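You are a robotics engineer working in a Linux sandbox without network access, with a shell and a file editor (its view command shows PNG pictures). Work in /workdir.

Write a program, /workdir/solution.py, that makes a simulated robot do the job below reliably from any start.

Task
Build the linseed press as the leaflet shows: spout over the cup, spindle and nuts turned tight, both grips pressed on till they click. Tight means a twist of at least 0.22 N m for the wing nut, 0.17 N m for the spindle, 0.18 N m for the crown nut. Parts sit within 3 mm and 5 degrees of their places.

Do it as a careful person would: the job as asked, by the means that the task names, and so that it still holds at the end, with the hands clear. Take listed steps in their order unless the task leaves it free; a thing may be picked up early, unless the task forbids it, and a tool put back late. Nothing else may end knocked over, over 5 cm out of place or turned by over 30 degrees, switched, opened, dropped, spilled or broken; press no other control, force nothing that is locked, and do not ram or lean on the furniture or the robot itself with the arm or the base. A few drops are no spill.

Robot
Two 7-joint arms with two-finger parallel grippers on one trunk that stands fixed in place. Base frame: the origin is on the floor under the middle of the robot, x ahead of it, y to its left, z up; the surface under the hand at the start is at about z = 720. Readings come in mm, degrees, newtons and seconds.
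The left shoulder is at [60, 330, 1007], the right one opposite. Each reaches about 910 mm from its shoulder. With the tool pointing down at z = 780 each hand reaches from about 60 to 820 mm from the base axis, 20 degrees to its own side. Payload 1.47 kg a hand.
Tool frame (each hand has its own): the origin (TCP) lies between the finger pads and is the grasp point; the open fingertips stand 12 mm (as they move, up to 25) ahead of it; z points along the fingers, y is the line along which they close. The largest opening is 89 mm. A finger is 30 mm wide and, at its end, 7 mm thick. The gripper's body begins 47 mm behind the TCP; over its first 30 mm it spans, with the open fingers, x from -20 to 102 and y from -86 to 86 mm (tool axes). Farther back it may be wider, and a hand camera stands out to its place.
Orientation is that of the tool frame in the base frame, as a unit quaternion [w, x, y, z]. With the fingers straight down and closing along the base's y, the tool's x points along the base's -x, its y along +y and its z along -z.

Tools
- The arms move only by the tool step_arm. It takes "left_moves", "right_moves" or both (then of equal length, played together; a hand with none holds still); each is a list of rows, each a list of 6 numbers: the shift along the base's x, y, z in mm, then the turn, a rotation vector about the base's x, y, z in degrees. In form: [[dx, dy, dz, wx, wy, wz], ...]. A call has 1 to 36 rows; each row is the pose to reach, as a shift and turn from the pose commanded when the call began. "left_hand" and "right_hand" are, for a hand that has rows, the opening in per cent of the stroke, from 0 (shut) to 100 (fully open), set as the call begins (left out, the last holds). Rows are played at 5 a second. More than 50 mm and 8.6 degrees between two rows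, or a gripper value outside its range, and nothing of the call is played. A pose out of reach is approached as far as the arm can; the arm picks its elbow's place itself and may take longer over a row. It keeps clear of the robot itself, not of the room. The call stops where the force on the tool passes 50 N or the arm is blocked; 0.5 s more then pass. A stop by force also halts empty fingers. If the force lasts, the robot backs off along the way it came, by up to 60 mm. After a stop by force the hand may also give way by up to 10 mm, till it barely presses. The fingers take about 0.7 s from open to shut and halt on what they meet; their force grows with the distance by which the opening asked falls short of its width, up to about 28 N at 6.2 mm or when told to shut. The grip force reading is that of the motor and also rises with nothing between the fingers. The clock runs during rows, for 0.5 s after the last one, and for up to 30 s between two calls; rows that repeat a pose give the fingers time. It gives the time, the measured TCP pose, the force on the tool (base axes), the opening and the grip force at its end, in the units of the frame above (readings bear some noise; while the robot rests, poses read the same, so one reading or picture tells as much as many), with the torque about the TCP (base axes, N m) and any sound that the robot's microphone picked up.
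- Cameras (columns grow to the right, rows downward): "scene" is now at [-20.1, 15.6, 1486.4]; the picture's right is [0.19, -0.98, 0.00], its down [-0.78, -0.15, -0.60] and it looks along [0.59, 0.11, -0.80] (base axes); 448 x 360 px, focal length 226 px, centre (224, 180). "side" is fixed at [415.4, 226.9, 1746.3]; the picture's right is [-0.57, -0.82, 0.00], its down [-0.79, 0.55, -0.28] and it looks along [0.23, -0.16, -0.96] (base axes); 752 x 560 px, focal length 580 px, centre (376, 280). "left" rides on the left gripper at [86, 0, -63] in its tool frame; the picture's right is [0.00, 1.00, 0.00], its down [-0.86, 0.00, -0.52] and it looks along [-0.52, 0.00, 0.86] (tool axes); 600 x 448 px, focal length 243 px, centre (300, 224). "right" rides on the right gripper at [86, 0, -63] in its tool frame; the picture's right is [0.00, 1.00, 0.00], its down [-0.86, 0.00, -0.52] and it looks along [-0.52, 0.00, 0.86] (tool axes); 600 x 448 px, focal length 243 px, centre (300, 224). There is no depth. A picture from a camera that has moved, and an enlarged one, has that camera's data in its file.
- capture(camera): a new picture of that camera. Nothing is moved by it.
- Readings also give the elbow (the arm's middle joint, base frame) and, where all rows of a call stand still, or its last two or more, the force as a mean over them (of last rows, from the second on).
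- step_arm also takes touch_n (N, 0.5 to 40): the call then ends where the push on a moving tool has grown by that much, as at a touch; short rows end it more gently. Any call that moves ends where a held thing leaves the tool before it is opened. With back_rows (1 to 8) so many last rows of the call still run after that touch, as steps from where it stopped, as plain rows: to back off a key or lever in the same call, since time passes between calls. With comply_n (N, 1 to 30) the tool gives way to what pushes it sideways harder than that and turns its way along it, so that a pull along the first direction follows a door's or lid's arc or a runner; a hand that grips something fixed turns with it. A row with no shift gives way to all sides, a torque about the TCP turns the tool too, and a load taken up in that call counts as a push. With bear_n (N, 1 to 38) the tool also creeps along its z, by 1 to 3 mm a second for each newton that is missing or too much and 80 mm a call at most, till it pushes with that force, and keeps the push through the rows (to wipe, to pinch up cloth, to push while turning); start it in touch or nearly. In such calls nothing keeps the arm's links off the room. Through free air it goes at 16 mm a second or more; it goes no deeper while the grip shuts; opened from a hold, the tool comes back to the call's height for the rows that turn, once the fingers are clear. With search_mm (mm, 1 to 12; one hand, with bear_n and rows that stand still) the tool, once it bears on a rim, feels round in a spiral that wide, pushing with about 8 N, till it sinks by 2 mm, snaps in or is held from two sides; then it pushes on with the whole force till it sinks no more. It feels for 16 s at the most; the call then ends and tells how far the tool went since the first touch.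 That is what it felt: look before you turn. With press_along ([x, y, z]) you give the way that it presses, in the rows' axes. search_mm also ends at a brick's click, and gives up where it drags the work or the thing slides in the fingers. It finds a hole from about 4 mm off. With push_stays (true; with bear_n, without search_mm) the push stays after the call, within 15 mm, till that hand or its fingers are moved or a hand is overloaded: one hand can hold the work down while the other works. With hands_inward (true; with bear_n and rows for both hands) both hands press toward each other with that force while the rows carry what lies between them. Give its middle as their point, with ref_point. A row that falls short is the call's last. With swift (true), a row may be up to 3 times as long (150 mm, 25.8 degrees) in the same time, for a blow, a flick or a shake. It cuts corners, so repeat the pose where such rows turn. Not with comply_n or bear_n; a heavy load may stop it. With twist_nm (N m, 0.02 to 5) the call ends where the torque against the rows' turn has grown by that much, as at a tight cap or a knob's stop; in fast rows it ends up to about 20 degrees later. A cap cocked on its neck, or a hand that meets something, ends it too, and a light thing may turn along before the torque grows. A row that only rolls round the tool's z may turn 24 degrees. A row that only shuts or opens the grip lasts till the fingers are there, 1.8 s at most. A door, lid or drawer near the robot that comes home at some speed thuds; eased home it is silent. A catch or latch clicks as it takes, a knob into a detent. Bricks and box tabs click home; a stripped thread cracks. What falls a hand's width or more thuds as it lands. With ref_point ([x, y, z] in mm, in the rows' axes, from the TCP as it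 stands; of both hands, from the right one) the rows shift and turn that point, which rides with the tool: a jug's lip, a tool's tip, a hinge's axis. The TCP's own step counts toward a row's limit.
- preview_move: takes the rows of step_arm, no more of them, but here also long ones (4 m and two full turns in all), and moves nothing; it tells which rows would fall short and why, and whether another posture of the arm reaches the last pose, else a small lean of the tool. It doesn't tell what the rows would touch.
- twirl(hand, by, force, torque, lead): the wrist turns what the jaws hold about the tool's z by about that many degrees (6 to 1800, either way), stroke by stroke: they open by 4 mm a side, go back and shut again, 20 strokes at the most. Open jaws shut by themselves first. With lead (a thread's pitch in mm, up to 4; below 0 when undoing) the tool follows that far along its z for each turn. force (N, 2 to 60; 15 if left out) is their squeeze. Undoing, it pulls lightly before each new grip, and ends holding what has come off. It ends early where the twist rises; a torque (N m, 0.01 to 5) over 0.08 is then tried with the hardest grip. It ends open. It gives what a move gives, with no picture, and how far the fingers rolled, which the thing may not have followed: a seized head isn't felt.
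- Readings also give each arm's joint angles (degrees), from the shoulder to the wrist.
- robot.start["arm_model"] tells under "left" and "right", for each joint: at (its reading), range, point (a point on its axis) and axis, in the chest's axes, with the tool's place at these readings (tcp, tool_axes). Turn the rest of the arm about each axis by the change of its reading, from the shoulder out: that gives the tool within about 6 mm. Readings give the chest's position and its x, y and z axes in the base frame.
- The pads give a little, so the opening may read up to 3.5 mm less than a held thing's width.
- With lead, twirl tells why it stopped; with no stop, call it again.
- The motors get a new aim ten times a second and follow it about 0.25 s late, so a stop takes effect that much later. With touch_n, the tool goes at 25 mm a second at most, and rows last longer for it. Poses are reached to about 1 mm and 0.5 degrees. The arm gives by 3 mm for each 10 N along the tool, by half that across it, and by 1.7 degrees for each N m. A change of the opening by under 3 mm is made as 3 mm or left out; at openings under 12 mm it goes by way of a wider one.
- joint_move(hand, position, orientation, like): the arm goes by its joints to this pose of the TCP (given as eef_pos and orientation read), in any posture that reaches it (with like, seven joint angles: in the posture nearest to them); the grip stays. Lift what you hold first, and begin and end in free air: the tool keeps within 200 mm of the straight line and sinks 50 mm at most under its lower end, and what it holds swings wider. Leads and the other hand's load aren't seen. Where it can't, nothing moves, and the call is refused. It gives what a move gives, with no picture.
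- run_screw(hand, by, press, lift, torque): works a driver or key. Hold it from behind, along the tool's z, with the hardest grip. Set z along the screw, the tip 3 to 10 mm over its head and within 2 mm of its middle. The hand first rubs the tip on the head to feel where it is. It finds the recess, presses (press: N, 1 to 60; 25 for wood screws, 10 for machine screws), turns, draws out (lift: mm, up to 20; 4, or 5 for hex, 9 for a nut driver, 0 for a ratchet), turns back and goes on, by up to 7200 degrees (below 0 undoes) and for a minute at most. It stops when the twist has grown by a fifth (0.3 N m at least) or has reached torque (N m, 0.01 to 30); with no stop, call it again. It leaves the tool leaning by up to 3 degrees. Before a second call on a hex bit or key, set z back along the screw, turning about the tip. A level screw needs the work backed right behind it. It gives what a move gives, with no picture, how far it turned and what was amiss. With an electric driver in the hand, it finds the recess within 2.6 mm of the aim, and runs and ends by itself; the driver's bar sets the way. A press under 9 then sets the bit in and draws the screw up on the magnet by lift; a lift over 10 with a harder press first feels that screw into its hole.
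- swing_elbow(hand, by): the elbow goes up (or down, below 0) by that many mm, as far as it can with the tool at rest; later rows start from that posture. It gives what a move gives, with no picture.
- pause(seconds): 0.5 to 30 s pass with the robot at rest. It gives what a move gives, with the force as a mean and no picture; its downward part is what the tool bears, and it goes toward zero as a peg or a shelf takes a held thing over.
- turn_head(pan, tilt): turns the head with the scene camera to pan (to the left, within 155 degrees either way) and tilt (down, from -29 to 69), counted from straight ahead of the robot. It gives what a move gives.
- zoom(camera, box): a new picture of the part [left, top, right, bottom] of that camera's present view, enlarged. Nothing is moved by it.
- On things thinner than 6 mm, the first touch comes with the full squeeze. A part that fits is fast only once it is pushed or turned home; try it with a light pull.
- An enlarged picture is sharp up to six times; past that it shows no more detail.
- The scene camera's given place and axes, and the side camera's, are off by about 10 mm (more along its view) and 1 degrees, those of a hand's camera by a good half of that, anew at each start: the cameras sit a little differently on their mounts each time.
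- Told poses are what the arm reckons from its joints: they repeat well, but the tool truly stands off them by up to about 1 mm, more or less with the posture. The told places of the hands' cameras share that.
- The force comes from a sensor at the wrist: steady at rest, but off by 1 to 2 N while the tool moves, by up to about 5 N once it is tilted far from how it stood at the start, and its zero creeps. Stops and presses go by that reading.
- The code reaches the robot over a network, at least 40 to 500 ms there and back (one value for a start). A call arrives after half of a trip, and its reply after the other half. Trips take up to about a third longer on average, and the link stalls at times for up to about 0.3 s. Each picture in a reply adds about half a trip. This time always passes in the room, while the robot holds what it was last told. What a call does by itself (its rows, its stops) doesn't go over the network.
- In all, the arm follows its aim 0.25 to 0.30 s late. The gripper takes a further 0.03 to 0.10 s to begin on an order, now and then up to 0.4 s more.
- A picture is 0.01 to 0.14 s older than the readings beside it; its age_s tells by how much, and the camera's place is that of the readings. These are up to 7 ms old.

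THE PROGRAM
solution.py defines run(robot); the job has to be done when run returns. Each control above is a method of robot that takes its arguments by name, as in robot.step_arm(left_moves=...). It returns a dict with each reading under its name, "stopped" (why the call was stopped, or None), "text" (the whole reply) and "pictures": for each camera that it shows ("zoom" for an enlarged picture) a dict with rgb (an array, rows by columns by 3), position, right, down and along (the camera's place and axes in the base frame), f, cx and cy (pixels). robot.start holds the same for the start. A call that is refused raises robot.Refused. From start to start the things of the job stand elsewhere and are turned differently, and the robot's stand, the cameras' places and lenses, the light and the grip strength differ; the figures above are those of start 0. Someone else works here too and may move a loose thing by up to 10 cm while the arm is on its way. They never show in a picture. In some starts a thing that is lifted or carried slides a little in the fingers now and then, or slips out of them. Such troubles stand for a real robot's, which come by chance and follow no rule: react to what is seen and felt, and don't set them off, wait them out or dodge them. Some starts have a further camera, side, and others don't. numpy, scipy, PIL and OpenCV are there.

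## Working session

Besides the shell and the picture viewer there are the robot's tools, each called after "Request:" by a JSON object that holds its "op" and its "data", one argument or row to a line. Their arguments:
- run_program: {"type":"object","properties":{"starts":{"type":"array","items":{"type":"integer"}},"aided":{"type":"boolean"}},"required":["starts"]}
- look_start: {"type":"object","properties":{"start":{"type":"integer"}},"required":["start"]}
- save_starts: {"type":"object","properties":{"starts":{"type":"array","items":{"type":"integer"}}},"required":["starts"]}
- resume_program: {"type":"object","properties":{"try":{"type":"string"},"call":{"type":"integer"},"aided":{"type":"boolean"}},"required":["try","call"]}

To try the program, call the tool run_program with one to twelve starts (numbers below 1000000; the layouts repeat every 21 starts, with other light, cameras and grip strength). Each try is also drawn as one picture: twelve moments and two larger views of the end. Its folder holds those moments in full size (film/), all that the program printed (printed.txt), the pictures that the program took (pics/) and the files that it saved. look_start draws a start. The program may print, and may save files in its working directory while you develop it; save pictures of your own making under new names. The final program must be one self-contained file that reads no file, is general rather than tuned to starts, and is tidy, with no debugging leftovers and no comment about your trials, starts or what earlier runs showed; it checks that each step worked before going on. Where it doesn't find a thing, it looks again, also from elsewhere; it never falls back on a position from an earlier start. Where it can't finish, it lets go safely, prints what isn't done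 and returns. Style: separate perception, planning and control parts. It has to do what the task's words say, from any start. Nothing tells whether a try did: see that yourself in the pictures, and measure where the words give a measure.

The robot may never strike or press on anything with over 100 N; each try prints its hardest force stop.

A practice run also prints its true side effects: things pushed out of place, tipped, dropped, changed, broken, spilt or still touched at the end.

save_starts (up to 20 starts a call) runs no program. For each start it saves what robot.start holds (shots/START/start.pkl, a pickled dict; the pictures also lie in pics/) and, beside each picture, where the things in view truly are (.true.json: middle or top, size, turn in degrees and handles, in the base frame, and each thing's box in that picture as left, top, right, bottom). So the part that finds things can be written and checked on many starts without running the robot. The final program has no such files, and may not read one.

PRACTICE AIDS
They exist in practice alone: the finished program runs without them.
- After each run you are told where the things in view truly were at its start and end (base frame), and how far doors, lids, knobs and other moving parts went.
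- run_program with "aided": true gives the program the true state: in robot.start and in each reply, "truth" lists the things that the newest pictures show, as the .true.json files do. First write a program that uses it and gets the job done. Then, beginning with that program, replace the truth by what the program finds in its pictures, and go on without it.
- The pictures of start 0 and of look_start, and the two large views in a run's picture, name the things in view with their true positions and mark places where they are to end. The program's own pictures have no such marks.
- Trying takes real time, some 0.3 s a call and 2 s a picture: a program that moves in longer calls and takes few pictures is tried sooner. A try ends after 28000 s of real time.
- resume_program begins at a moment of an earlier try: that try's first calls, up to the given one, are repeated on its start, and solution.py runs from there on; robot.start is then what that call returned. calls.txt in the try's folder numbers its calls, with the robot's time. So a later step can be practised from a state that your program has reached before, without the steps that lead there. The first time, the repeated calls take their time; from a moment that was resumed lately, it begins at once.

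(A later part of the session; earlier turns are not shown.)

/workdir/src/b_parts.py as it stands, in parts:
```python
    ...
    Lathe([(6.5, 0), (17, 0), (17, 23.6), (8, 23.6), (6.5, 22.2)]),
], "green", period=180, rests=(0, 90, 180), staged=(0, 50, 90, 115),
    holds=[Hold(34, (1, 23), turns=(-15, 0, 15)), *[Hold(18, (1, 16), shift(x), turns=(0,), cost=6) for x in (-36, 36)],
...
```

```bash
cd /workdir; cat src/g_*; cat dev/tumble.py
```

```text
# =============================================================================
# Planning: grasps that suit a part both where it lies and where it is to go
# =============================================================================

TILTS = (0, 10, 20, 30, 45, 60, 75, 90, 98, 105, 120, 135, 150, 165, 180)  # of the fingers against the part's axis
PICK_GAPS = (8.0, 3.5)  # mm between each finger and the part on the way in
RELEASE_GAPS = (6.0, 3.0)
LEAN_COST = 0.07  # per degree that the tool leans


class Grasp:
    """A tool pose in a part's frame. overhang leads from where the pads press to the part's middle."""

    def __init__(self, pose, width, cost=0.0, overhang=np.zeros(3)):
        self.pose, self.width, self.cost, self.overhang = pose, width, cost, overhang

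    def opening(self, gap):
        return min(self.width + 2 * gap, STROKE)


def fits_in_hand(points, width):
    """Whether a part with these points in the tool frame touches the pads only."""
    x, y, z = np.abs(points[:, 0]), np.abs(points[:, 1]), points[:, 2]
    on_fingers = (x < 18) & (z < fingertip(width) + 1) & (y > width / 2 + 0.3)
    on_palm = (x < 105) & (y < 55) & (z < -42)
    return not np.any(on_fingers | on_palm)


@functools.cache
def grasps(kind, hold, tilt):
    """The ways to close the pads on a hold with the fingers tilted that far from pointing down its axis."""
    flip = turn(y=180 * (tilt > 90))
    tilt = min(tilt, 180 - tilt)
    tip, (bottom, top) = fingertip(hold.width), sorted(flip[2, 2] * np.array(hold.span))
    line = np.column_stack([np.zeros((40, 2)), np.linspace(bottom, top, 40)])
    points = thinned(kind.shape.surface, 2.5)
    found = []
    for signed in {tilt, -tilt}:
        axes = turn(y=signed) @ DOWN
        ends = apply(axes, [(x, 0, z) for x in (-11.6, 11.6) for z in (tip - 4.2, tip - 36)])
        ahead = -np.sign(signed) or 1
        beyonds = (9, 12, 15.8, 22, 3.7 + 23.2 * np.cos(np.radians(tilt))) if tilt else (15.8,)
        for lowest, beyond in itertools.product(np.arange(bottom - 7, top - 2.9, 2), beyonds):
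            pose = moved(axes, (ahead * (beyond - 4.2 - (ahead * ends[:, 0]).max()), 0, lowest + 4.2 - ends[:, 2].min()))
            x, _, z = apply(inverse(pose), line).T
            on_pad = (np.abs(x) < PAD_HALF - 1.5) & (z < tip - PAD_SETBACK) & (z > tip - PAD_LENGTH)
            length = on_pad.mean() * (top - bottom)
            if length < min(3.5, 0.5 * (top - bottom)):
                continue
            depth = tip - z[on_pad].min()
            cost = (hold.cost + 4 * (1 - min(length / min(top - bottom, 18), 1)) + 0.08 * abs(x[on_pad].mean())
                    + 0.5 * max(min(12, top - bottom + 3) - depth, 0) + 0.02 * depth)
            for angle in hold.turns if kind.period else (0,):
                place = hold.place @ turn(z=angle) @ shift(y=hold.wall) @ flip
                grasp = Grasp(place @ pose, hold.width, cost, kind.shape.middle - apply(place, line[on_pad].mean(0)))
                if fits_in_hand(apply(inverse(grasp.pose), points), hold.width):
                    found.append(grasp)
    return found


def alike(period, pose):
    """All poses in which a part with that period is the same as in this one."""
    return [pose @ turn(z=angle) for angle in range(0, 360, period or 15)]


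class Site:
    """One end of a transfer: the poses that the part may have there, and the rise from which the hand comes down.

    steepest limits the lean of the tool, and slant the sine of the angle by which the closing line is off level.
    short is how far over its pose the part may be let go.
    """

    def __init__(self, poses, rise, gaps, costs=0.0, steepest=76.0, slant=0.55, short=0.0):
        self.poses, self.rise, self.gaps = np.array(poses), rise, gaps
        self.steepest, self.slant, self.short = steepest, slant, short
        self.costs = np.broadcast_to(costs, len(self.poses))

    def rate(self, chain, candidates, terrain, budgets):
        """For each grasp: its least cost here, the part's pose for that, and how far the fingers may open."""
        tools = self.poses[None] @ np.array([grasp.pose for grasp in candidates])[:, None]
        tools[..., 2, 3] += self.short
        leans = np.degrees(np.arccos(np.clip(-tools[..., 2, 2], -1, 1)))
        slants = np.abs(tools[..., 2, 1])
        overhangs = np.einsum("pab,gb->gpa", self.poses[:, :2, :3], np.array([grasp.overhang for grasp in candidates]))
        costs = self.costs + LEAN_COST * leans + 25 * slants + 0.07 * np.linalg.norm(overhangs, axis=2)
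        costs[(leans > self.steepest) | (slants > self.slant) | (costs > budgets[:, None])] = np.inf
        width, narrow, wide = candidates[0].width, candidates[0].opening(self.gaps[-1]), candidates[0].opening(self.gaps[0])

        def add(rating):
            left = costs < budgets[:, None]
            costs[~left] = np.inf
            if left.any():
                costs[left] += rating(tools[left])

        def reach(poses):
            angles, strain = chain.solve(poses)
            return np.where(chain.links_clear(angles, terrain), strain / 2, np.inf)

        def crowding(poses):
            rating = np.where(hand_clear(poses, (width, narrow), terrain), 2.5, np.inf)
            rating[rating == 2.5] -= 1.5 * hand_clear(poses[rating == 2.5], (width, narrow), terrain, 1)
            rating[rating == 1.0] -= hand_clear(poses[rating == 1.0], (width, wide), terrain, 1)
            return rating

        finger = FINGER_CLOUD[::9] + np.float32([0, width / 2, fingertip(width)])
        add(lambda poses: np.where(terrain.clear(poses, finger, FINGER_MARGINS[0]), 0, np.inf))
        add(reach)
        add(lambda poses: reach(shift(z=self.rise) @ poses))
        add(crowding)
        rows, best = np.arange(len(candidates)), costs.argmin(1)
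        roomy = np.isfinite(costs[rows, best])
        roomy[roomy] = hand_clear(tools[rows, best][roomy], (width, wide), terrain)
        return costs[rows, best], self.poses[best], np.where(roomy, wide, narrow)


Transfer = collections.namedtuple("Transfer", "cost side grasp source pick_opening target release_opening")


def plan_transfer(kind, source, target, terrain, chains, budget=60.0, handles=()):
    """The cheapest way for one hand to take the part from one site to the other, or None."""
    best, holds = None, [*kind.holds, *handles]
    leans = {hold: [np.unique(np.round([lean(pose @ hold.place) for pose in site.poses[::5]])) for site in (source, target)]
             for hold in holds}

    def least_cost(tilt, hold):
        off = [np.abs(tilt - angles).min() for angles in leans[hold]]
        return hold.cost + LEAN_COST * sum(off) if off[0] <= source.steepest and off[1] <= target.steepest else np.inf

    for tilt, hold, side in sorted(itertools.product(TILTS, holds, chains), key=lambda way: least_cost(*way[:2])):
        if least_cost(tilt, hold) >= budget:
            break
        candidates = grasps(kind, hold, tilt)
        costs = np.array([grasp.cost for grasp in candidates])
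        ends = []
        for site in (source, target):
            keep = np.flatnonzero(costs < budget)
            candidates, costs, ends = [candidates[k] for k in keep], costs[keep], [values[keep] for values in ends]
            if candidates:
                more, *end = site.rate(chains[side], candidates, terrain, budget - costs)
                costs, ends = costs + more, ends + end
        if candidates and costs.min() < budget:
            k = costs.argmin()
            budget = costs[k]
            best = Transfer(budget, side, candidates[k], *(values[k] for values in ends))
    return best


def picking_site(thing, terrain):
    """Where a part lies, and how far it has to rise to come clear of a peg or rod that it may be on."""
    kind, points = thing.kind, thing.points[::10]
    poses = alike(kind.period, thing.pose)
    if kind.two_ended and lean(thing.pose) > 30:
        poses += alike(kind.period, thing.pose @ shift(z=kind.shape.high[2]) @ turn(x=180))
    return Site(poses, max(55.0, 30 - terrain.room(points, 1.5).min()), PICK_GAPS)


def staging_site(thing, terrain, righting=False):
    """Bare spots in easy reach of both hands, and poses there that lean no more than the part does, or (righting) less."""
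    kind = thing.kind
    bare = cv2.distanceTransform((terrain.coarse < TABLE + 1).astype(np.uint8), cv2.DIST_L2, 5) * COARSE
    spots = np.mgrid[340:640:15, -300:301:15].reshape(2, -1).T.astype(float)
    room = bare[terrain.cells(spots, COARSE)] - kind.shape.radius
    away = np.linalg.norm(spots - thing.middle[:2], axis=1)
    costs = (0.08 * np.maximum(70 - room, 0) + 0.012 * np.linalg.norm((spots - (480, 0)) * (1, 0.7), axis=1)
             + 0.004 * away + np.where((room < 12) | (away < 60), np.inf, 0))
    rests = [rest for rest in kind.staged if rest < lean(thing.pose) + (-15 if righting else 20)] or kind.staged[:1]
    poses, pose_costs = [], []
    for _ in range(4):
        best = costs.argmin()
        for rest in rests:
            for angle in range(0, 360 if rest else kind.period or 1, 30):
                pose = kind.resting(*spots[best], angle, rest)
                variants = alike(kind.period, pose)
                poses += variants
                pose_costs += [costs[best] + 0.15 * rest + 3 * pose[0, 2] * (rest > 45)] * len(variants)
        costs[np.linalg.norm(spots - spots[best], axis=1) < 90] = np.inf
    return Site(poses, 30, RELEASE_GAPS, np.array(pose_costs), slant=0.66)


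def fingertips_at(point, opening, angles, leans=(0,)):
    """Tool poses that bring the lowest part of the fingertips to a point."""
    poses = []
    for tilt, angle in itertools.product(leans, angles):
        axes = turn(z=angle) @ turn(y=tilt) @ DOWN
        poses.append(moved(axes, point + 4.2 * Z - apply(axes, (-11.6 * np.sign(tilt), 0, fingertip(opening) - 4.2))))
    return np.array(poses)


def best_reach(poses, costs, opening, terrain, chains, ways=((0, 0, 40),)):
    """The side and the index of the cheapest pose that a hand can take, and can go on from by each of the ways.

    None if there is no such pose.
    """
    options = []
    for side, chain in chains.items():
        totals = np.zeros(len(poses)) + (costs[side] if isinstance(costs, dict) else costs)
        for way in ((0, 0, 0), *ways):
            left = np.isfinite(totals)
            if left.any():
                ends = poses[left]
                ends[:, :3, 3] += np.broadcast_to(way, (len(poses), 3))[left]
                angles, strain = chain.solve(ends)
                clear = np.isfinite(strain) & chain.links_clear(angles, terrain)
                clear[clear] = hand_clear(ends[clear], (opening,), terrain)
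                totals[left] += np.where(clear, strain, np.inf)
        options.append((totals.min(), side, int(totals.argmin())))
    return min(options)[1:] if np.isfinite(min(options)[0]) else None


# The hand comes down to pose at that opening, shuts or bears down, and goes by way over the table.
Haul = collections.namedtuple("Haul", "side pose opening way")


def free_run(thing, direction, terrain, longest=110):
    """The way that a thing can slide in a direction with some room all round it."""
    points = thing.points[::10] + 14 * Z
    free = [terrain.room(points + length * direction, 12).min() > 0 for length in range(20, longest + 1, 10)]
    return 10 * (free + [False]).index(False) * direction


def drag(thing, terrain, chains):
    """A haul in which the fingers shut on a part and draw it nearer. Shutting turns a long part that lies askew to them."""
    kind, whole, others = thing.kind, terrain(), terrain(thing)
    lies_long = kind.period == 180 or 60 < lean(thing.pose) < 120
    for skew in (0, 12, -12, 24, -24, 36, -36, 48, -48) if lies_long else (0,):
        turned = Thing(kind, turned_about(thing.pose, thing.middle, skew * Z))
        site = picking_site(turned, others)
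        plan = (others.room(turned.points[::10] + 4 * Z, BODY_MARGINS[0] / 2).min() > 0
                and plan_transfer(kind, site, site, others, chains, handles=kind.handles))
        if not plan:
            continue
        pose, chain = plan.source @ plan.grasp.pose, {plan.side: chains[plan.side]}
        lever = norm((apply(pose, 12 * Z) - thing.middle)[:2])
        opening = plan.pick_opening if not skew else STROKE if hand_clear(pose[None], (STROKE,), whole)[0] else 65
        if lever * np.radians(abs(skew)) > 13 or (skew and not hand_clear(pose[None], (opening,), whole)[0]):
            continue
        outward = bearing(thing.middle - chains[plan.side].shoulder)
        runs = sorted((free_run(turned, -heading(outward + aside), others) for aside in (0, -25, 25)), key=norm)
        for way in (runs[-1], runs[-1] / 2, np.zeros(3)):
            if (skew or way.any()) and best_reach(pose[None], 0, plan.release_opening, others, chain, (way / 2, way, way + 40 * Z)):
                return Haul(plan.side, pose, opening, way)
    return None


def rake(thing, terrain, chains):
    """A haul in which the shut fingertips bear on a part and draw it nearer."""
    whole, others, fingers = terrain(), terrain(thing), hand_clouds(0)[0]
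    spots = thinned(thing.points[whole.room(thing.points, FINGER_MARGINS[0]) > -1.5], 5)
    poses, ways, costs = [], [], []
    for chain, aside in itertools.product(chains.values(), (0, -25, 25)):
        outward = bearing(thing.middle - chain.shoulder) + aside
        run = free_run(thing, -heading(outward), others)
        for way, tip in itertools.product((run, run / 2) if run.any() else (), fingertips_at(Z, 0, (outward + 180,), (15, 30, 45, 58))):
            resting = whole.clear([moved(tip, spot + 2 * Z) for spot in spots], fingers, FINGER_MARGINS[0])
            for spot in spots[resting]:
                poses.append(moved(tip, spot))
                ways.append(way)
                costs.append(0.1 * (norm(np.cross(spot - thing.middle, unit(way))[2]) + spot[2] - TABLE - norm(way)) + 0.04 * abs(aside))
    poses, ways = np.array(poses), np.array(ways)
    found = costs and best_reach(poses, costs, 0, others, chains, ((0, 0, 40), ways / 3, ways * 2 / 3, ways))
    return Haul(found[0], poses[found[1]], 0, ways[found[1]]) if found else None
"""usage: tumble.py kinds... : each part in each rest, with the press built up to its step"""
exec(open('/workdir/dev/sim.py').read())
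ATTEMPTS = 2
def one(k, rest, spin, angle, xy=(560, -210), n=3):
    step = STEPS[k]
    def edit(sc):
        sc.loose = [t for t in sc.loose if t.kind is RACK]
        for s in STEPS[:k]: sc.built.append(Thing(s.kind, s.seat_pose(sc)))
        sc.loose.append(Thing(step.kind, step.kind.resting(*xy, angle, rest, spin), .9, True))
    job = make(n, edit); job.done = k; t = time.process_time()
    try: job.do(step); r = 'ok'
    except Trouble as e: r = 'FAIL'
    return f"{r}{sum(x.startswith('move_aside') for x in NOTES)}" + 'd' * sum(x.startswith('draw_near') for x in NOTES)
if sys.argv[0].endswith('tumble.py'):
  for k in map(int, sys.argv[1].split(',')):
    kind = STEPS[k].kind
    for rest in kind.rests:
        t = time.process_time()
        _print(k, kind.name, rest, [one(k, rest, 0, a, (500, 130)) for a in ((0, 75, 190, 265) if rest % 180 or kind.period else (0,))], f'{time.process_time()-t:.0f}s', flush=True)
```

```bash
cd /workdir; sed -i 's/staged=(0, 50, 90, 115)/staged=(0, 50, 90)/' src/b_parts.py; ./mk '{"troubles":10}'
```

```text
(no output)
```

Request:
{"op": "run_program", "data": {
  "starts": [40,25,21,22,24,26,28,31,48,34,51,35],
  "aided": true
}}

```text
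start 40: the program ran to its end; ended at 1339 s after 865 calls; force stops 0; side effects: lp grip1 is still touched; picture: runs/038_start40/film.png
truly, at the start (base frame, mm): press base middle [515.0, -58.0, 811.0], turned -93.0 degrees; catch cup middle [317.0, 194.0, 736.0], turned 148.0 degrees; drip pan middle [693.0, 111.0, 729.0], turned 113.0 degrees; drain plate middle [316.0, 283.0, 726.0], turned -163.0 degrees; cage ring middle [467.0, 129.0, 731.0], turned -135.0 degrees; cage ring middle [480.0, 228.0, 731.0], turned 100.0 degrees; cage ring middle [563.0, 168.0, 731.0], turned -7.0 degrees; linseed puck middle [741.0, -72.0, 732.0], turned -151.0 degrees; press piston middle [670.0, -60.0, 738.0], turned -13.0 degrees; crosshead middle [593.0, -258.0, 732.0], turned -95.0 degrees; pillar middle [715.0, -229.0, 794.0], turned -104.0 degrees; thick washer middle [368.0, -275.0, 723.0], turned -126.0 degrees; pillar middle [686.0, -346.0, 794.0], turned -104.0 degrees; thick washer middle [689.0, -138.0, 723.0], turned -15.0 degrees; turning bar middle [495.0, -247.0, 734.0], turned -70.0 degrees; wing nut middle [854.0, -180.0, 730.0], turned 101.0 degrees
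truly, at the end (base frame, mm): press base middle [515.0, -58.0, 811.0], turned -93.0 degrees; catch cup middle [461.0, -56.0, 751.0], turned 100.0 degrees; drip pan middle [528.0, -59.0, 781.0], turned -93.0 degrees; drain plate middle [540.0, -59.0, 782.0], turned 162.0 degrees; cage ring middle [540.0, -59.0, 805.0], turned -153.0 degrees; cage ring middle [541.0, -59.0, 787.0], turned 68.0 degrees; cage ring middle [540.0, -58.0, 823.0], turned -44.0 degrees; linseed puck middle [542.0, -59.0, 800.0], turned 71.0 degrees; press piston middle [539.0, -59.0, 830.0], turned -15.0 degrees; crosshead middle [540.0, -59.0, 872.0], turned -93.0 degrees; pillar middle [536.0, -127.0, 797.0], turned -92.0 degrees; thick washer middle [537.0, -127.0, 881.0], turned -107.0 degrees; pillar middle [543.0, 8.0, 797.0], turned -48.0 degrees; thick washer middle [544.0, 9.0, 881.0], turned 12.0 degrees; turning bar middle [540.0, -60.0, 930.0], turned -45.0 degrees; wing nut middle [536.0, -127.0, 894.0], turned 109.0 degrees
Stopped because the arm does not reach that far. Not fitted: grip.
done 19 calls 862 cpu 72 wall 2132 ['162:ring is not where', '835:arm does not reach', '846:arm does not reach', '848:arm does not reach', '850:arm does not reach', '852:arm does not reach', '854:arm does not reach', '856:arm does not reach', '858:arm does not reach', '860:arm does not reach', '862:arm does not reach']

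start 25: the program ran to its end; ended at 1368 s after 836 calls; force stops 0; side effects: none; picture: runs/038_start25/film.png
truly, at the start (base frame, mm): press base middle [537.0, -55.0, 811.0], turned -90.0 degrees; catch cup middle [335.0, 260.0, 736.0], turned -119.0 degrees; drip pan middle [701.0, 10.0, 729.0], turned 96.0 degrees; drain plate middle [252.0, 193.0, 726.0], turned -63.0 degrees; cage ring middle [463.0, 167.0, 731.0], turned 78.0 degrees; cage ring middle [340.0, 108.0, 731.0], turned -49.0 degrees; cage ring middle [639.0, 122.0, 731.0], turned -72.0 degrees; linseed puck middle [728.0, 188.0, 732.0], turned 170.0 degrees; press piston middle [398.0, -70.0, 738.0], turned 136.0 degrees; crosshead middle [354.0, -199.0, 732.0], turned -104.0 degrees; pillar middle [684.0, -221.0, 794.0], turned -93.0 degrees; thick washer middle [536.0, -338.0, 723.0], turned -82.0 degrees; pillar middle [677.0, -341.0, 794.0], turned -93.0 degrees; thick washer middle [686.0, -88.0, 723.0], turned -127.0 degrees; turning bar middle [477.0, -246.0, 734.0], turned 30.0 degrees; wing nut middle [418.0, -321.0, 730.0], turned 12.0 degrees
truly, at the end (base frame, mm): press base middle [537.0, -55.0, 811.0], turned -90.0 degrees; catch cup middle [483.0, -55.0, 751.0], turned -164.0 degrees; drip pan middle [551.0, -55.0, 781.0], turned -91.0 degrees; drain plate middle [562.0, -54.0, 782.0], turned -124.0 degrees; cage ring middle [562.0, -54.0, 823.0], turned 32.0 degrees; cage ring middle [562.0, -54.0, 805.0], turned -49.0 degrees; cage ring middle [562.0, -53.0, 787.0], turned -104.0 degrees; linseed puck middle [562.0, -54.0, 800.0], turned -100.0 degrees; press piston middle [561.0, -54.0, 830.0], turned 123.0 degrees; crosshead middle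 [562.0, -55.0, 872.0], turned -90.0 degrees; pillar middle [562.0, 13.0, 797.0], turned -74.0 degrees; pillar middle [562.0, -123.0, 797.0], turned -60.0 degrees; thick washer middle [561.0, 13.0, 881.0], turned -104.0 degrees; turning bar middle [562.0, -55.0, 930.0], turned 18.0 degrees; wing nut middle [562.0, 13.0, 894.0], turned 10.0 degrees; wing nut middle [562.0, -123.0, 894.0], turned -170.0 degrees
The press is built.
off 1.0 2.0 1.0 1.0 1.0 1.4
done 20 calls 836 cpu 61 wall 2136 []

start 21: the program ran to its end; ended at 2048 s after 1397 calls; force stops 0; side effects: lp grip1 on the floor; picture: runs/038_start21/film.png
truly, at the start (base frame, mm): press base middle [603.0, 36.0, 811.0], turned -90.0 degrees; catch cup middle [485.0, 421.0, 736.0], turned 159.0 degrees; drip pan middle [717.0, 446.0, 729.0], turned 99.0 degrees; drain plate middle [526.0, 345.0, 726.0], turned 82.0 degrees; cage ring middle [651.0, 297.0, 731.0], turned -98.0 degrees; cage ring middle [774.0, 86.0, 731.0], turned -46.0 degrees; cage ring middle [765.0, 173.0, 731.0], turned -89.0 degrees; linseed puck middle [771.0, 0.0, 732.0], turned -164.0 degrees; press piston middle [819.0, -68.0, 738.0], turned 173.0 degrees; crosshead middle [665.0, -177.0, 732.0], turned -90.0 degrees; pillar middle [727.0, -110.0, 794.0], turned -90.0 degrees; thick washer middle [463.0, -198.0, 723.0], turned 54.0 degrees; pillar middle [727.0, -230.0, 794.0], turned -90.0 degrees; thick washer middle [485.0, -59.0, 723.0], turned 74.0 degrees; turning bar middle [377.0, 82.0, 734.0], turned 39.0 degrees; wing nut middle [422.0, -39.0, 730.0], turned 55.0 degrees
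truly, at the end (base frame, mm): press base middle [603.0, 36.0, 811.0], turned -90.0 degrees; catch cup middle [550.0, 36.0, 751.0], turned 129.0 degrees; drip pan middle [617.0, 36.0, 781.0], turned -91.0 degrees; cage ring middle [629.0, 36.0, 787.0], turned -142.0 degrees; cage ring middle [628.0, 37.0, 823.0], turned -61.0 degrees; cage ring middle [628.0, 37.0, 805.0], turned -104.0 degrees; linseed puck middle [630.0, 36.0, 800.0], turned -134.0 degrees; press piston middle [628.0, 37.0, 830.0], turned 158.0 degrees; crosshead middle [628.0, 37.0, 872.0], turned -90.0 degrees; pillar middle [628.0, 104.0, 797.0], turned -61.0 degrees; thick washer middle [628.0, -31.0, 881.0], turned 120.0 degrees; pillar middle [628.0, -32.0, 797.0], turned -74.0 degrees; thick washer middle [628.0, 104.0, 881.0], turned 120.0 degrees; turning bar middle [629.0, 37.0, 930.0], turned 19.0 degrees; wing nut middle [628.0, -32.0, 894.0], turned 7.0 degrees; wing nut middle [628.0, 104.0, 894.0], turned -35.0 degrees
Stopped because the grip is nowhere to be seen. Not fitted: grip, grip.
done 18 calls 1397 cpu 301 wall 2573 ['300:crosshead slipped out of', '753:grip slipped out of', '836:grip is nowhere to', '911:grip is nowhere to', '991:grip is nowhere to', '1071:grip is nowhere to', '1152:grip is nowhere to', '1232:grip is nowhere to', '1312:grip is nowhere to', '1394:grip is nowhere to']

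start 22: the program ran to its end; ended at 1344 s after 854 calls; force stops 0; side effects: none; picture: runs/038_start22/film.png
truly, at the start (base frame, mm): press base middle [537.0, 45.0, 811.0], turned -90.0 degrees; catch cup middle [362.0, 160.0, 736.0], turned 12.0 degrees; drip pan middle [707.0, 242.0, 729.0], turned -80.0 degrees; drain plate middle [320.0, 56.0, 726.0], turned 164.0 degrees; cage ring middle [298.0, 271.0, 731.0], turned -78.0 degrees; cage ring middle [534.0, 227.0, 731.0], turned 134.0 degrees; cage ring middle [468.0, 320.0, 731.0], turned -9.0 degrees; linseed puck middle [774.0, -47.0, 732.0], turned -65.0 degrees; press piston middle [755.0, -270.0, 738.0], turned 156.0 degrees; crosshead middle [677.0, 51.0, 732.0], turned 102.0 degrees; pillar middle [685.0, -82.0, 794.0], turned -92.0 degrees; thick washer middle [516.0, -193.0, 723.0], turned -179.0 degrees; pillar middle [681.0, -202.0, 794.0], turned -92.0 degrees; thick washer middle [363.0, -100.0, 723.0], turned 84.0 degrees; turning bar middle [588.0, -163.0, 734.0], turned 75.0 degrees; wing nut middle [371.0, -248.0, 730.0], turned -30.0 degrees
truly, at the end (base frame, mm): press base middle [537.0, 45.0, 811.0], turned -90.0 degrees; catch cup middle [483.0, 45.0, 751.0], turned 27.0 degrees; drip pan middle [550.0, 46.0, 781.0], turned -90.0 degrees; drain plate middle [562.0, 46.0, 782.0], turned 153.0 degrees; cage ring middle [562.0, 47.0, 787.0], turned -109.0 degrees; cage ring middle [561.0, 46.0, 823.0], turned 103.0 degrees; cage ring middle [561.0, 46.0, 805.0], turned -54.0 degrees; linseed puck middle [563.0, 47.0, 800.0], turned 11.0 degrees; press piston middle [561.0, 45.0, 830.0], turned -174.0 degrees; crosshead middle [562.0, 45.0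, 872.0], turned 90.0 degrees; pillar middle [561.0, -23.0, 797.0], turned -105.0 degrees; thick washer middle [562.0, 113.0, 881.0], turned -136.0 degrees; pillar middle [562.0, 114.0, 797.0], turned -58.0 degrees; thick washer middle [563.0, -23.0, 881.0], turned 74.0 degrees; turning bar middle [562.0, 45.0, 930.0], turned 124.0 degrees; wing nut middle [562.0, 113.0, 894.0], turned -54.0 degrees
The press is built.
off 1.0 2.0 1.4 1.4 2.2 1.0
done 20 calls 852 cpu 69 wall 2162 ['93:plate is not where', '175:puck has slid in']

start 24: the program ran to its end; ended at 1522 s after 874 calls; force stops 0; side effects: none; picture: runs/038_start24/film.png
truly, at the start (base frame, mm): press base middle [601.0, -105.0, 811.0], turned -91.0 degrees; catch cup middle [565.0, 248.0, 736.0], turned -87.0 degrees; drip pan middle [750.0, 67.0, 729.0], turned -71.0 degrees; drain plate middle [507.0, 155.0, 726.0], turned 6.0 degrees; cage ring middle [414.0, 138.0, 731.0], turned -124.0 degrees; cage ring middle [762.0, -37.0, 731.0], turned -95.0 degrees; cage ring middle [668.0, 189.0, 731.0], turned -43.0 degrees; linseed puck middle [789.0, -156.0, 732.0], turned -167.0 degrees; press piston middle [438.0, -42.0, 738.0], turned -46.0 degrees; crosshead middle [649.0, -322.0, 732.0], turned -88.0 degrees; pillar middle [734.0, -272.0, 794.0], turned -94.0 degrees; thick washer middle [370.0, -429.0, 723.0], turned -92.0 degrees; pillar middle [727.0, -392.0, 794.0], turned -94.0 degrees; thick washer middle [519.0, -239.0, 723.0], turned 6.0 degrees; turning bar middle [533.0, -323.0, 734.0], turned -168.0 degrees; wing nut middle [419.0, -129.0, 730.0], turned -98.0 degrees
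truly, at the end (base frame, mm): press base middle [601.0, -105.0, 811.0], turned -91.0 degrees; catch cup middle [547.0, -105.0, 751.0], turned -88.0 degrees; drip pan middle [613.0, -106.0, 781.0], turned -91.0 degrees; drain plate middle [624.0, -106.0, 782.0], turned -18.0 degrees; cage ring middle [625.0, -106.0, 787.0], turned -166.0 degrees; cage ring middle [626.0, -106.0, 823.0], turned -65.0 degrees; cage ring middle [625.0, -105.0, 805.0], turned -89.0 degrees; linseed puck middle [625.0, -105.0, 800.0], turned 177.0 degrees; press piston middle [625.0, -106.0, 830.0], turned -62.0 degrees; crosshead middle [626.0, -106.0, 872.0], turned -91.0 degrees; pillar middle [624.0, -174.0, 797.0], turned -59.0 degrees; thick washer middle [627.0, -37.0, 881.0], turned -62.0 degrees; pillar middle [626.0, -38.0, 797.0], turned -61.0 degrees; thick washer middle [626.0, -174.0, 881.0], turned 6.0 degrees; turning bar middle [626.0, -105.0, 930.0], turned -94.0 degrees; wing nut middle [627.0, -38.0, 894.0], turned -172.0 degrees
The press is built.
off 2.1 1.1 1.1 0.6 1.1 1.1
done 20 calls 870 cpu 80 wall 2319 ['116:ring is not properly', '685:crown nut slipped out']

start 26: the program ran to its end; ended at 1450 s after 839 calls; force stops 0; side effects: none; picture: runs/038_start26/film.png
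truly, at the start (base frame, mm): press base middle [569.0, 43.0, 811.0], turned -91.0 degrees; catch cup middle [450.0, 272.0, 736.0], turned -147.0 degrees; drip pan middle [741.0, 189.0, 729.0], turned 174.0 degrees; drain plate middle [700.0, 390.0, 726.0], turned -176.0 degrees; cage ring middle [326.0, 230.0, 731.0], turned 92.0 degrees; cage ring middle [614.0, 244.0, 731.0], turned 67.0 degrees; cage ring middle [665.0, 467.0, 731.0], turned 167.0 degrees; linseed puck middle [517.0, 191.0, 732.0], turned 81.0 degrees; press piston middle [379.0, -215.0, 738.0], turned 125.0 degrees; crosshead middle [594.0, -212.0, 732.0], turned -50.0 degrees; pillar middle [710.0, -129.0, 794.0], turned -82.0 degrees; thick washer middle [648.0, -107.0, 723.0], turned 63.0 degrees; pillar middle [727.0, -247.0, 794.0], turned -82.0 degrees; thick washer middle [447.0, -99.0, 723.0], turned 20.0 degrees; turning bar middle [451.0, 26.0, 734.0], turned 90.0 degrees; wing nut middle [459.0, -199.0, 730.0], turned 141.0 degrees
truly, at the end (base frame, mm): press base middle [569.0, 43.0, 811.0], turned -91.0 degrees; catch cup middle [515.0, 45.0, 751.0], turned -149.0 degrees; drip pan middle [581.0, 42.0, 781.0], turned -91.0 degrees; drain plate middle [593.0, 42.0, 782.0], turned 166.0 degrees; cage ring middle [593.0, 42.0, 787.0], turned 75.0 degrees; cage ring middle [593.0, 42.0, 823.0], turned 36.0 degrees; cage ring middle [593.0, 43.0, 805.0], turned 104.0 degrees; linseed puck middle [594.0, 43.0, 800.0], turned 79.0 degrees; press piston middle [593.0, 42.0, 830.0], turned 154.0 degrees; crosshead middle [593.0, 43.0, 872.0], turned 89.0 degrees; pillar middle [592.0, -25.0, 797.0], turned -76.0 degrees; thick washer middle [591.0, -25.0, 881.0], turned 73.0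 degrees; pillar middle [595.0, 111.0, 797.0], turned -61.0 degrees; thick washer middle [596.0, 110.0, 881.0], turned 49.0 degrees; turning bar middle [594.0, 43.0, 930.0], turned 160.0 degrees; wing nut middle [595.0, 111.0, 894.0], turned 141.0 degrees
The press is built.
off 1.1 1.1 1.1 1.1 0.4 1.1
done 20 calls 833 cpu 61 wall 2204 []

start 28: the program ran to its end; ended at 1869 s after 1321 calls; force stops 0; side effects: none; picture: runs/038_start28/film.png
truly, at the start (base frame, mm): press base middle [575.0, 43.0, 811.0], turned -88.0 degrees; catch cup middle [405.0, -20.0, 736.0], turned 126.0 degrees; drip pan middle [778.0, 198.0, 729.0], turned 21.0 degrees; drain plate middle [564.0, 205.0, 726.0], turned -153.0 degrees; cage ring middle [523.0, 313.0, 731.0], turned -63.0 degrees; cage ring middle [409.0, 405.0, 731.0], turned 179.0 degrees; cage ring middle [640.0, 278.0, 731.0], turned 99.0 degrees; linseed puck middle [750.0, 23.0, 732.0], turned -18.0 degrees; press piston middle [505.0, -182.0, 738.0], turned 74.0 degrees; crosshead middle [371.0, -272.0, 732.0], turned 103.0 degrees; pillar middle [747.0, -68.0, 794.0], turned -99.0 degrees; thick washer middle [433.0, 66.0, 723.0], turned 179.0 degrees; pillar middle [727.0, -187.0, 794.0], turned -100.0 degrees; thick washer middle [474.0, -108.0, 723.0], turned -27.0 degrees; turning bar middle [597.0, -208.0, 734.0], turned 95.0 degrees; wing nut middle [724.0, -258.0, 730.0], turned 44.0 degrees
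truly, at the end (base frame, mm): press base middle [575.0, 43.0, 811.0], turned -88.0 degrees; catch cup middle [521.0, 41.0, 751.0], turned 163.0 degrees; drip pan middle [588.0, 43.0, 781.0], turned -87.0 degrees; drain plate middle [599.0, 44.0, 782.0], turned -151.0 degrees; cage ring middle [599.0, 44.0, 787.0], turned -104.0 degrees; cage ring middle [599.0, 45.0, 805.0], turned 117.0 degrees; cage ring middle [599.0, 44.0, 823.0], turned 56.0 degrees; linseed puck middle [598.0, 46.0, 800.0], turned -19.0 degrees; press piston middle [599.0, 45.0, 830.0], turned 91.0 degrees; crosshead middle [600.0, 44.0, 872.0], turned 92.0 degrees; pillar middle [603.0, -24.0, 797.0], turned -103.0 degrees; thick washer middle [601.0, -24.0, 881.0], turned 167.0 degrees; pillar middle [598.0, 112.0, 797.0], turned -54.0 degrees; thick washer middle [598.0, 112.0, 881.0], turned -10.0 degrees; turning bar middle [597.0, -208.0, 734.0], turned 95.0 degrees; wing nut middle [602.0, -24.0, 894.0], turned 13.0 degrees
Stopped because the spindle is nowhere to be seen. Not fitted: spindle, bar, crown nut, grip, grip.
done 15 calls 1321 cpu 330 wall 2189 ['77:pan slipped out of', '160:puck slipped out of', '666:spindle is nowhere to', '750:spindle is nowhere to', '832:spindle is nowhere to', '913:spindle is nowhere to', '993:spindle is nowhere to', '1074:spindle is nowhere to', '1156:spindle is nowhere to', '1240:spindle is not where', '1321:spindle is nowhere to']

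start 31: the program ran to its end; ended at 1635 s after 991 calls; force stops 0; side effects: none; picture: runs/038_start31/film.png
truly, at the start (base frame, mm): press base middle [585.0, -62.0, 811.0], turned -89.0 degrees; catch cup middle [353.0, 242.0, 736.0], turned 78.0 degrees; drip pan middle [723.0, 231.0, 729.0], turned 129.0 degrees; drain plate middle [484.0, 380.0, 726.0], turned 161.0 degrees; cage ring middle [798.0, -20.0, 731.0], turned 95.0 degrees; cage ring middle [788.0, 80.0, 731.0], turned 18.0 degrees; cage ring middle [381.0, 48.0, 731.0], turned -113.0 degrees; linseed puck middle [534.0, 198.0, 732.0], turned 101.0 degrees; press piston middle [720.0, -83.0, 738.0], turned 5.0 degrees; crosshead middle [557.0, -259.0, 732.0], turned -112.0 degrees; pillar middle [749.0, -217.0, 794.0], turned -93.0 degrees; thick washer middle [640.0, -334.0, 723.0], turned -150.0 degrees; pillar middle [743.0, -336.0, 794.0], turned -93.0 degrees; thick washer middle [649.0, -233.0, 723.0], turned -79.0 degrees; turning bar middle [373.0, -142.0, 734.0], turned -65.0 degrees; wing nut middle [816.0, -206.0, 730.0], turned 123.0 degrees
truly, at the end (base frame, mm): press base middle [585.0, -62.0, 811.0], turned -89.0 degrees; catch cup middle [532.0, -62.0, 751.0], turned 34.0 degrees; drip pan middle [599.0, -61.0, 781.0], turned -89.0 degrees; drain plate middle [611.0, -61.0, 782.0], turned 117.0 degrees; cage ring middle [611.0, -61.0, 823.0], turned 141.0 degrees; cage ring middle [610.0, -61.0, 805.0], turned 50.0 degrees; cage ring middle [611.0, -61.0, 787.0], turned -111.0 degrees; linseed puck middle [610.0, -61.0, 800.0], turned 73.0 degrees; press piston middle [610.0, -60.0, 830.0], turned 19.0 degrees; crosshead middle [610.0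, -62.0, 872.0], turned -90.0 degrees; pillar middle [610.0, 7.0, 797.0], turned -59.0 degrees; thick washer middle [610.0, 7.0, 881.0], turned -120.0 degrees; pillar middle [610.0, -130.0, 797.0], turned -75.0 degrees; thick washer middle [611.0, -130.0, 881.0], turned -74.0 degrees; turning bar middle [611.0, -62.0, 930.0], turned 175.0 degrees; wing nut middle [611.0, -130.0, 894.0], turned 82.0 degrees
The press is built.
off 1.2 1.2 0.6 1.2 0.6 1.6
done 20 calls 988 cpu 103 wall 2234 ['653:there is no way']

start 48: the program ran to its end; ended at 2072 s after 1111 calls; force stops 0; side effects: none; picture: runs/038_start48/film.png
truly, at the start (base frame, mm): press base middle [600.0, -39.0, 811.0], turned -93.0 degrees; catch cup middle [568.0, 198.0, 736.0], turned 138.0 degrees; drip pan middle [757.0, 150.0, 729.0], turned 30.0 degrees; drain plate middle [492.0, 274.0, 726.0], turned 106.0 degrees; cage ring middle [411.0, 326.0, 731.0], turned -64.0 degrees; cage ring middle [684.0, 305.0, 731.0], turned -79.0 degrees; cage ring middle [786.0, -26.0, 731.0], turned 25.0 degrees; linseed puck middle [713.0, -193.0, 732.0], turned 2.0 degrees; press piston middle [502.0, -328.0, 738.0], turned -14.0 degrees; crosshead middle [916.0, -244.0, 732.0], turned 112.0 degrees; pillar middle [648.0, -193.0, 794.0], turned -91.0 degrees; thick washer middle [565.0, -374.0, 723.0], turned -154.0 degrees; pillar middle [645.0, -313.0, 794.0], turned -91.0 degrees; thick washer middle [477.0, -58.0, 723.0], turned 97.0 degrees; turning bar middle [579.0, -262.0, 734.0], turned -84.0 degrees; wing nut middle [364.0, -40.0, 730.0], turned -142.0 degrees
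truly, at the end (base frame, mm): press base middle [600.0, -39.0, 811.0], turned -94.0 degrees; catch cup middle [546.0, -36.0, 751.0], turned 135.0 degrees; drip pan middle [613.0, -39.0, 781.0], turned -93.0 degrees; drain plate middle [625.0, -39.0, 782.0], turned 88.0 degrees; cage ring middle [625.0, -40.0, 787.0], turned -112.0 degrees; cage ring middle [625.0, -40.0, 805.0], turned -128.0 degrees; cage ring middle [626.0, -40.0, 823.0], turned -8.0 degrees; linseed puck middle [625.0, -39.0, 800.0], turned 13.0 degrees; press piston middle [626.0, -40.0, 830.0], turned 13.0 degrees; crosshead middle [625.0, -39.0, 872.0], turned -94.0 degrees; pillar middle [630.0, 27.0, 797.0], turned -78.0 degrees; thick washer middle [622.0, -108.0, 881.0], turned -128.0 degrees; pillar middle [620.0, -108.0, 797.0], turned -63.0 degrees; thick washer middle [628.0, 28.0, 881.0], turned 101.0 degrees; turning bar middle [626.0, -40.0, 930.0], turned -165.0 degrees; wing nut middle [629.0, 28.0, 894.0], turned -175.0 degrees
The press is built.
off 1.7 0.7 0.7 1.3 1.7 1.3
done 20 calls 1106 cpu 1158 wall 3558 ['71:pan is not where', '175:pan does not sit', '494:crosshead slipped out of', '580:wing nut slipped out']

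start 34: the program ran to its end; ended at 1460 s after 884 calls; force stops 0; side effects: none; picture: runs/038_start34/film.png
truly, at the start (base frame, mm): press base middle [587.0, -55.0, 811.0], turned -90.0 degrees; catch cup middle [526.0, 297.0, 736.0], turned -5.0 degrees; drip pan middle [756.0, 49.0, 729.0], turned -11.0 degrees; drain plate middle [750.0, 329.0, 726.0], turned -3.0 degrees; cage ring middle [457.0, 58.0, 731.0], turned 84.0 degrees; cage ring middle [577.0, 126.0, 731.0], turned -138.0 degrees; cage ring middle [661.0, 261.0, 731.0], turned 160.0 degrees; linseed puck middle [766.0, 234.0, 732.0], turned -5.0 degrees; press piston middle [427.0, -31.0, 738.0], turned -119.0 degrees; crosshead middle [623.0, -253.0, 732.0], turned -75.0 degrees; pillar middle [727.0, -210.0, 794.0], turned -90.0 degrees; thick washer middle [454.0, -276.0, 723.0], turned 80.0 degrees; pillar middle [727.0, -330.0, 794.0], turned -90.0 degrees; thick washer middle [373.0, -381.0, 723.0], turned 140.0 degrees; turning bar middle [838.0, -135.0, 734.0], turned 177.0 degrees; wing nut middle [718.0, -148.0, 730.0], turned -107.0 degrees
truly, at the end (base frame, mm): press base middle [587.0, -55.0, 811.0], turned -90.0 degrees; catch cup middle [533.0, -55.0, 751.0], turned -19.0 degrees; drip pan middle [601.0, -55.0, 781.0], turned -90.0 degrees; drain plate middle [613.0, -56.0, 782.0], turned -77.0 degrees; cage ring middle [613.0, -56.0, 787.0], turned 51.0 degrees; cage ring middle [612.0, -55.0, 823.0], turned -172.0 degrees; cage ring middle [613.0, -55.0, 805.0], turned 110.0 degrees; linseed puck middle [613.0, -56.0, 800.0], turned 175.0 degrees; press piston middle [612.0, -55.0, 830.0], turned -107.0 degrees; crosshead middle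 [613.0, -55.0, 872.0], turned -90.0 degrees; pillar middle [612.0, -123.0, 797.0], turned -76.0 degrees; thick washer middle [611.0, -123.0, 881.0], turned 80.0 degrees; pillar middle [612.0, 13.0, 797.0], turned -90.0 degrees; thick washer middle [612.0, 13.0, 881.0], turned -176.0 degrees; turning bar middle [612.0, -55.0, 930.0], turned -137.0 degrees; wing nut middle [612.0, -123.0, 894.0], turned 174.0 degrees
The press is built.
off 1.4 1.4 1.0 0.0 1.4 0.0
done 20 calls 883 cpu 69 wall 2159 ['356:fingers met something beside', '788:arm does not reach']

start 51: the program ran to its end; ended at 1457 s after 823 calls; force stops 0; side effects: none; picture: runs/038_start51/film.png
truly, at the start (base frame, mm): press base middle [587.0, 45.0, 811.0], turned -90.0 degrees; catch cup middle [585.0, 199.0, 736.0], turned -116.0 degrees; drip pan middle [755.0, 230.0, 729.0], turned -41.0 degrees; drain plate middle [517.0, 275.0, 726.0], turned -5.0 degrees; cage ring middle [661.0, 412.0, 731.0], turned 70.0 degrees; cage ring middle [378.0, 370.0, 731.0], turned 55.0 degrees; cage ring middle [762.0, 408.0, 731.0], turned -123.0 degrees; linseed puck middle [617.0, 293.0, 732.0], turned -39.0 degrees; press piston middle [720.0, 27.0, 738.0], turned -134.0 degrees; crosshead middle [651.0, -191.0, 732.0], turned -81.0 degrees; pillar middle [733.0, -137.0, 794.0], turned -81.0 degrees; thick washer middle [747.0, -75.0, 723.0], turned -157.0 degrees; pillar middle [751.0, -255.0, 794.0], turned -81.0 degrees; thick washer middle [354.0, -317.0, 723.0], turned 148.0 degrees; turning bar middle [783.0, 41.0, 734.0], turned -90.0 degrees; wing nut middle [464.0, -125.0, 730.0], turned -105.0 degrees
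truly, at the end (base frame, mm): press base middle [587.0, 45.0, 811.0], turned -90.0 degrees; catch cup middle [535.0, 45.0, 751.0], turned -116.0 degrees; drip pan middle [600.0, 46.0, 781.0], turned -89.0 degrees; drain plate middle [612.0, 47.0, 782.0], turned -18.0 degrees; cage ring middle [612.0, 46.0, 787.0], turned 42.0 degrees; cage ring middle [611.0, 46.0, 805.0], turned -5.0 degrees; cage ring middle [611.0, 46.0, 823.0], turned 176.0 degrees; linseed puck middle [613.0, 45.0, 800.0], turned -82.0 degrees; press piston middle [612.0, 46.0, 830.0], turned -134.0 degrees; crosshead middle [612.0, 46.0, 872.0], turned -90.0 degrees; pillar middle [612.0, 114.0, 797.0], turned -44.0 degrees; thick washer middle [612.0, 114.0, 881.0], turned -136.0 degrees; pillar middle [612.0, -23.0, 797.0], turned -74.0 degrees; thick washer middle [611.0, -23.0, 881.0], turned 165.0 degrees; turning bar middle [612.0, 46.0, 930.0], turned -116.0 degrees; wing nut middle [612.0, -23.0, 894.0], turned -168.0 degrees
The press is built.
off 2.0 1.0 1.4 1.4 1.0 1.0
done 20 calls 818 cpu 66 wall 2207 []

start 35: the program ran to its end; ended at 1453 s after 844 calls; force stops 0; side effects: none; picture: runs/038_start35/film.png
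truly, at the start (base frame, mm): press base middle [599.0, -55.0, 811.0], turned -89.0 degrees; catch cup middle [806.0, 120.0, 736.0], turned -16.0 degrees; drip pan middle [770.0, -35.0, 729.0], turned -105.0 degrees; drain plate middle [518.0, 267.0, 726.0], turned 107.0 degrees; cage ring middle [609.0, 366.0, 731.0], turned -45.0 degrees; cage ring middle [591.0, 164.0, 731.0], turned -95.0 degrees; cage ring middle [745.0, 221.0, 731.0], turned -131.0 degrees; linseed puck middle [619.0, 284.0, 732.0], turned -90.0 degrees; press piston middle [835.0, -247.0, 738.0], turned -22.0 degrees; crosshead middle [333.0, -235.0, 732.0], turned -89.0 degrees; pillar middle [702.0, -240.0, 794.0], turned -99.0 degrees; thick washer middle [415.0, -119.0, 723.0], turned 179.0 degrees; pillar middle [684.0, -359.0, 794.0], turned -99.0 degrees; thick washer middle [429.0, -311.0, 723.0], turned 15.0 degrees; turning bar middle [602.0, -260.0, 734.0], turned -100.0 degrees; wing nut middle [726.0, -130.0, 730.0], turned -111.0 degrees
truly, at the end (base frame, mm): press base middle [599.0, -55.0, 811.0], turned -89.0 degrees; catch cup middle [545.0, -56.0, 751.0], turned 165.0 degrees; drip pan middle [612.0, -55.0, 781.0], turned -89.0 degrees; drain plate middle [624.0, -54.0, 782.0], turned 76.0 degrees; cage ring middle [624.0, -53.0, 805.0], turned -94.0 degrees; cage ring middle [623.0, -53.0, 787.0], turned -124.0 degrees; cage ring middle [625.0, -52.0, 823.0], turned -169.0 degrees; linseed puck middle [624.0, -53.0, 800.0], turned -134.0 degrees; press piston middle [624.0, -52.0, 830.0], turned 26.0 degrees; crosshead middle [624.0, -55.0, 872.0], turned -89.0 degrees; pillar middle [623.0, 13.0, 797.0], turned -58.0 degrees; thick washer middle [623.0, 14.0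, 881.0], turned 179.0 degrees; pillar middle [625.0, -122.0, 797.0], turned -74.0 degrees; thick washer middle [624.0, -123.0, 881.0], turned 15.0 degrees; turning bar middle [625.0, -55.0, 930.0], turned -161.0 degrees; wing nut middle [625.0, -123.0, 894.0], turned 174.0 degrees
The press is built.
off 0.6 1.9 1.6 2.8 1.6 2.6
done 20 calls 839 cpu 63 wall 2224 []
```

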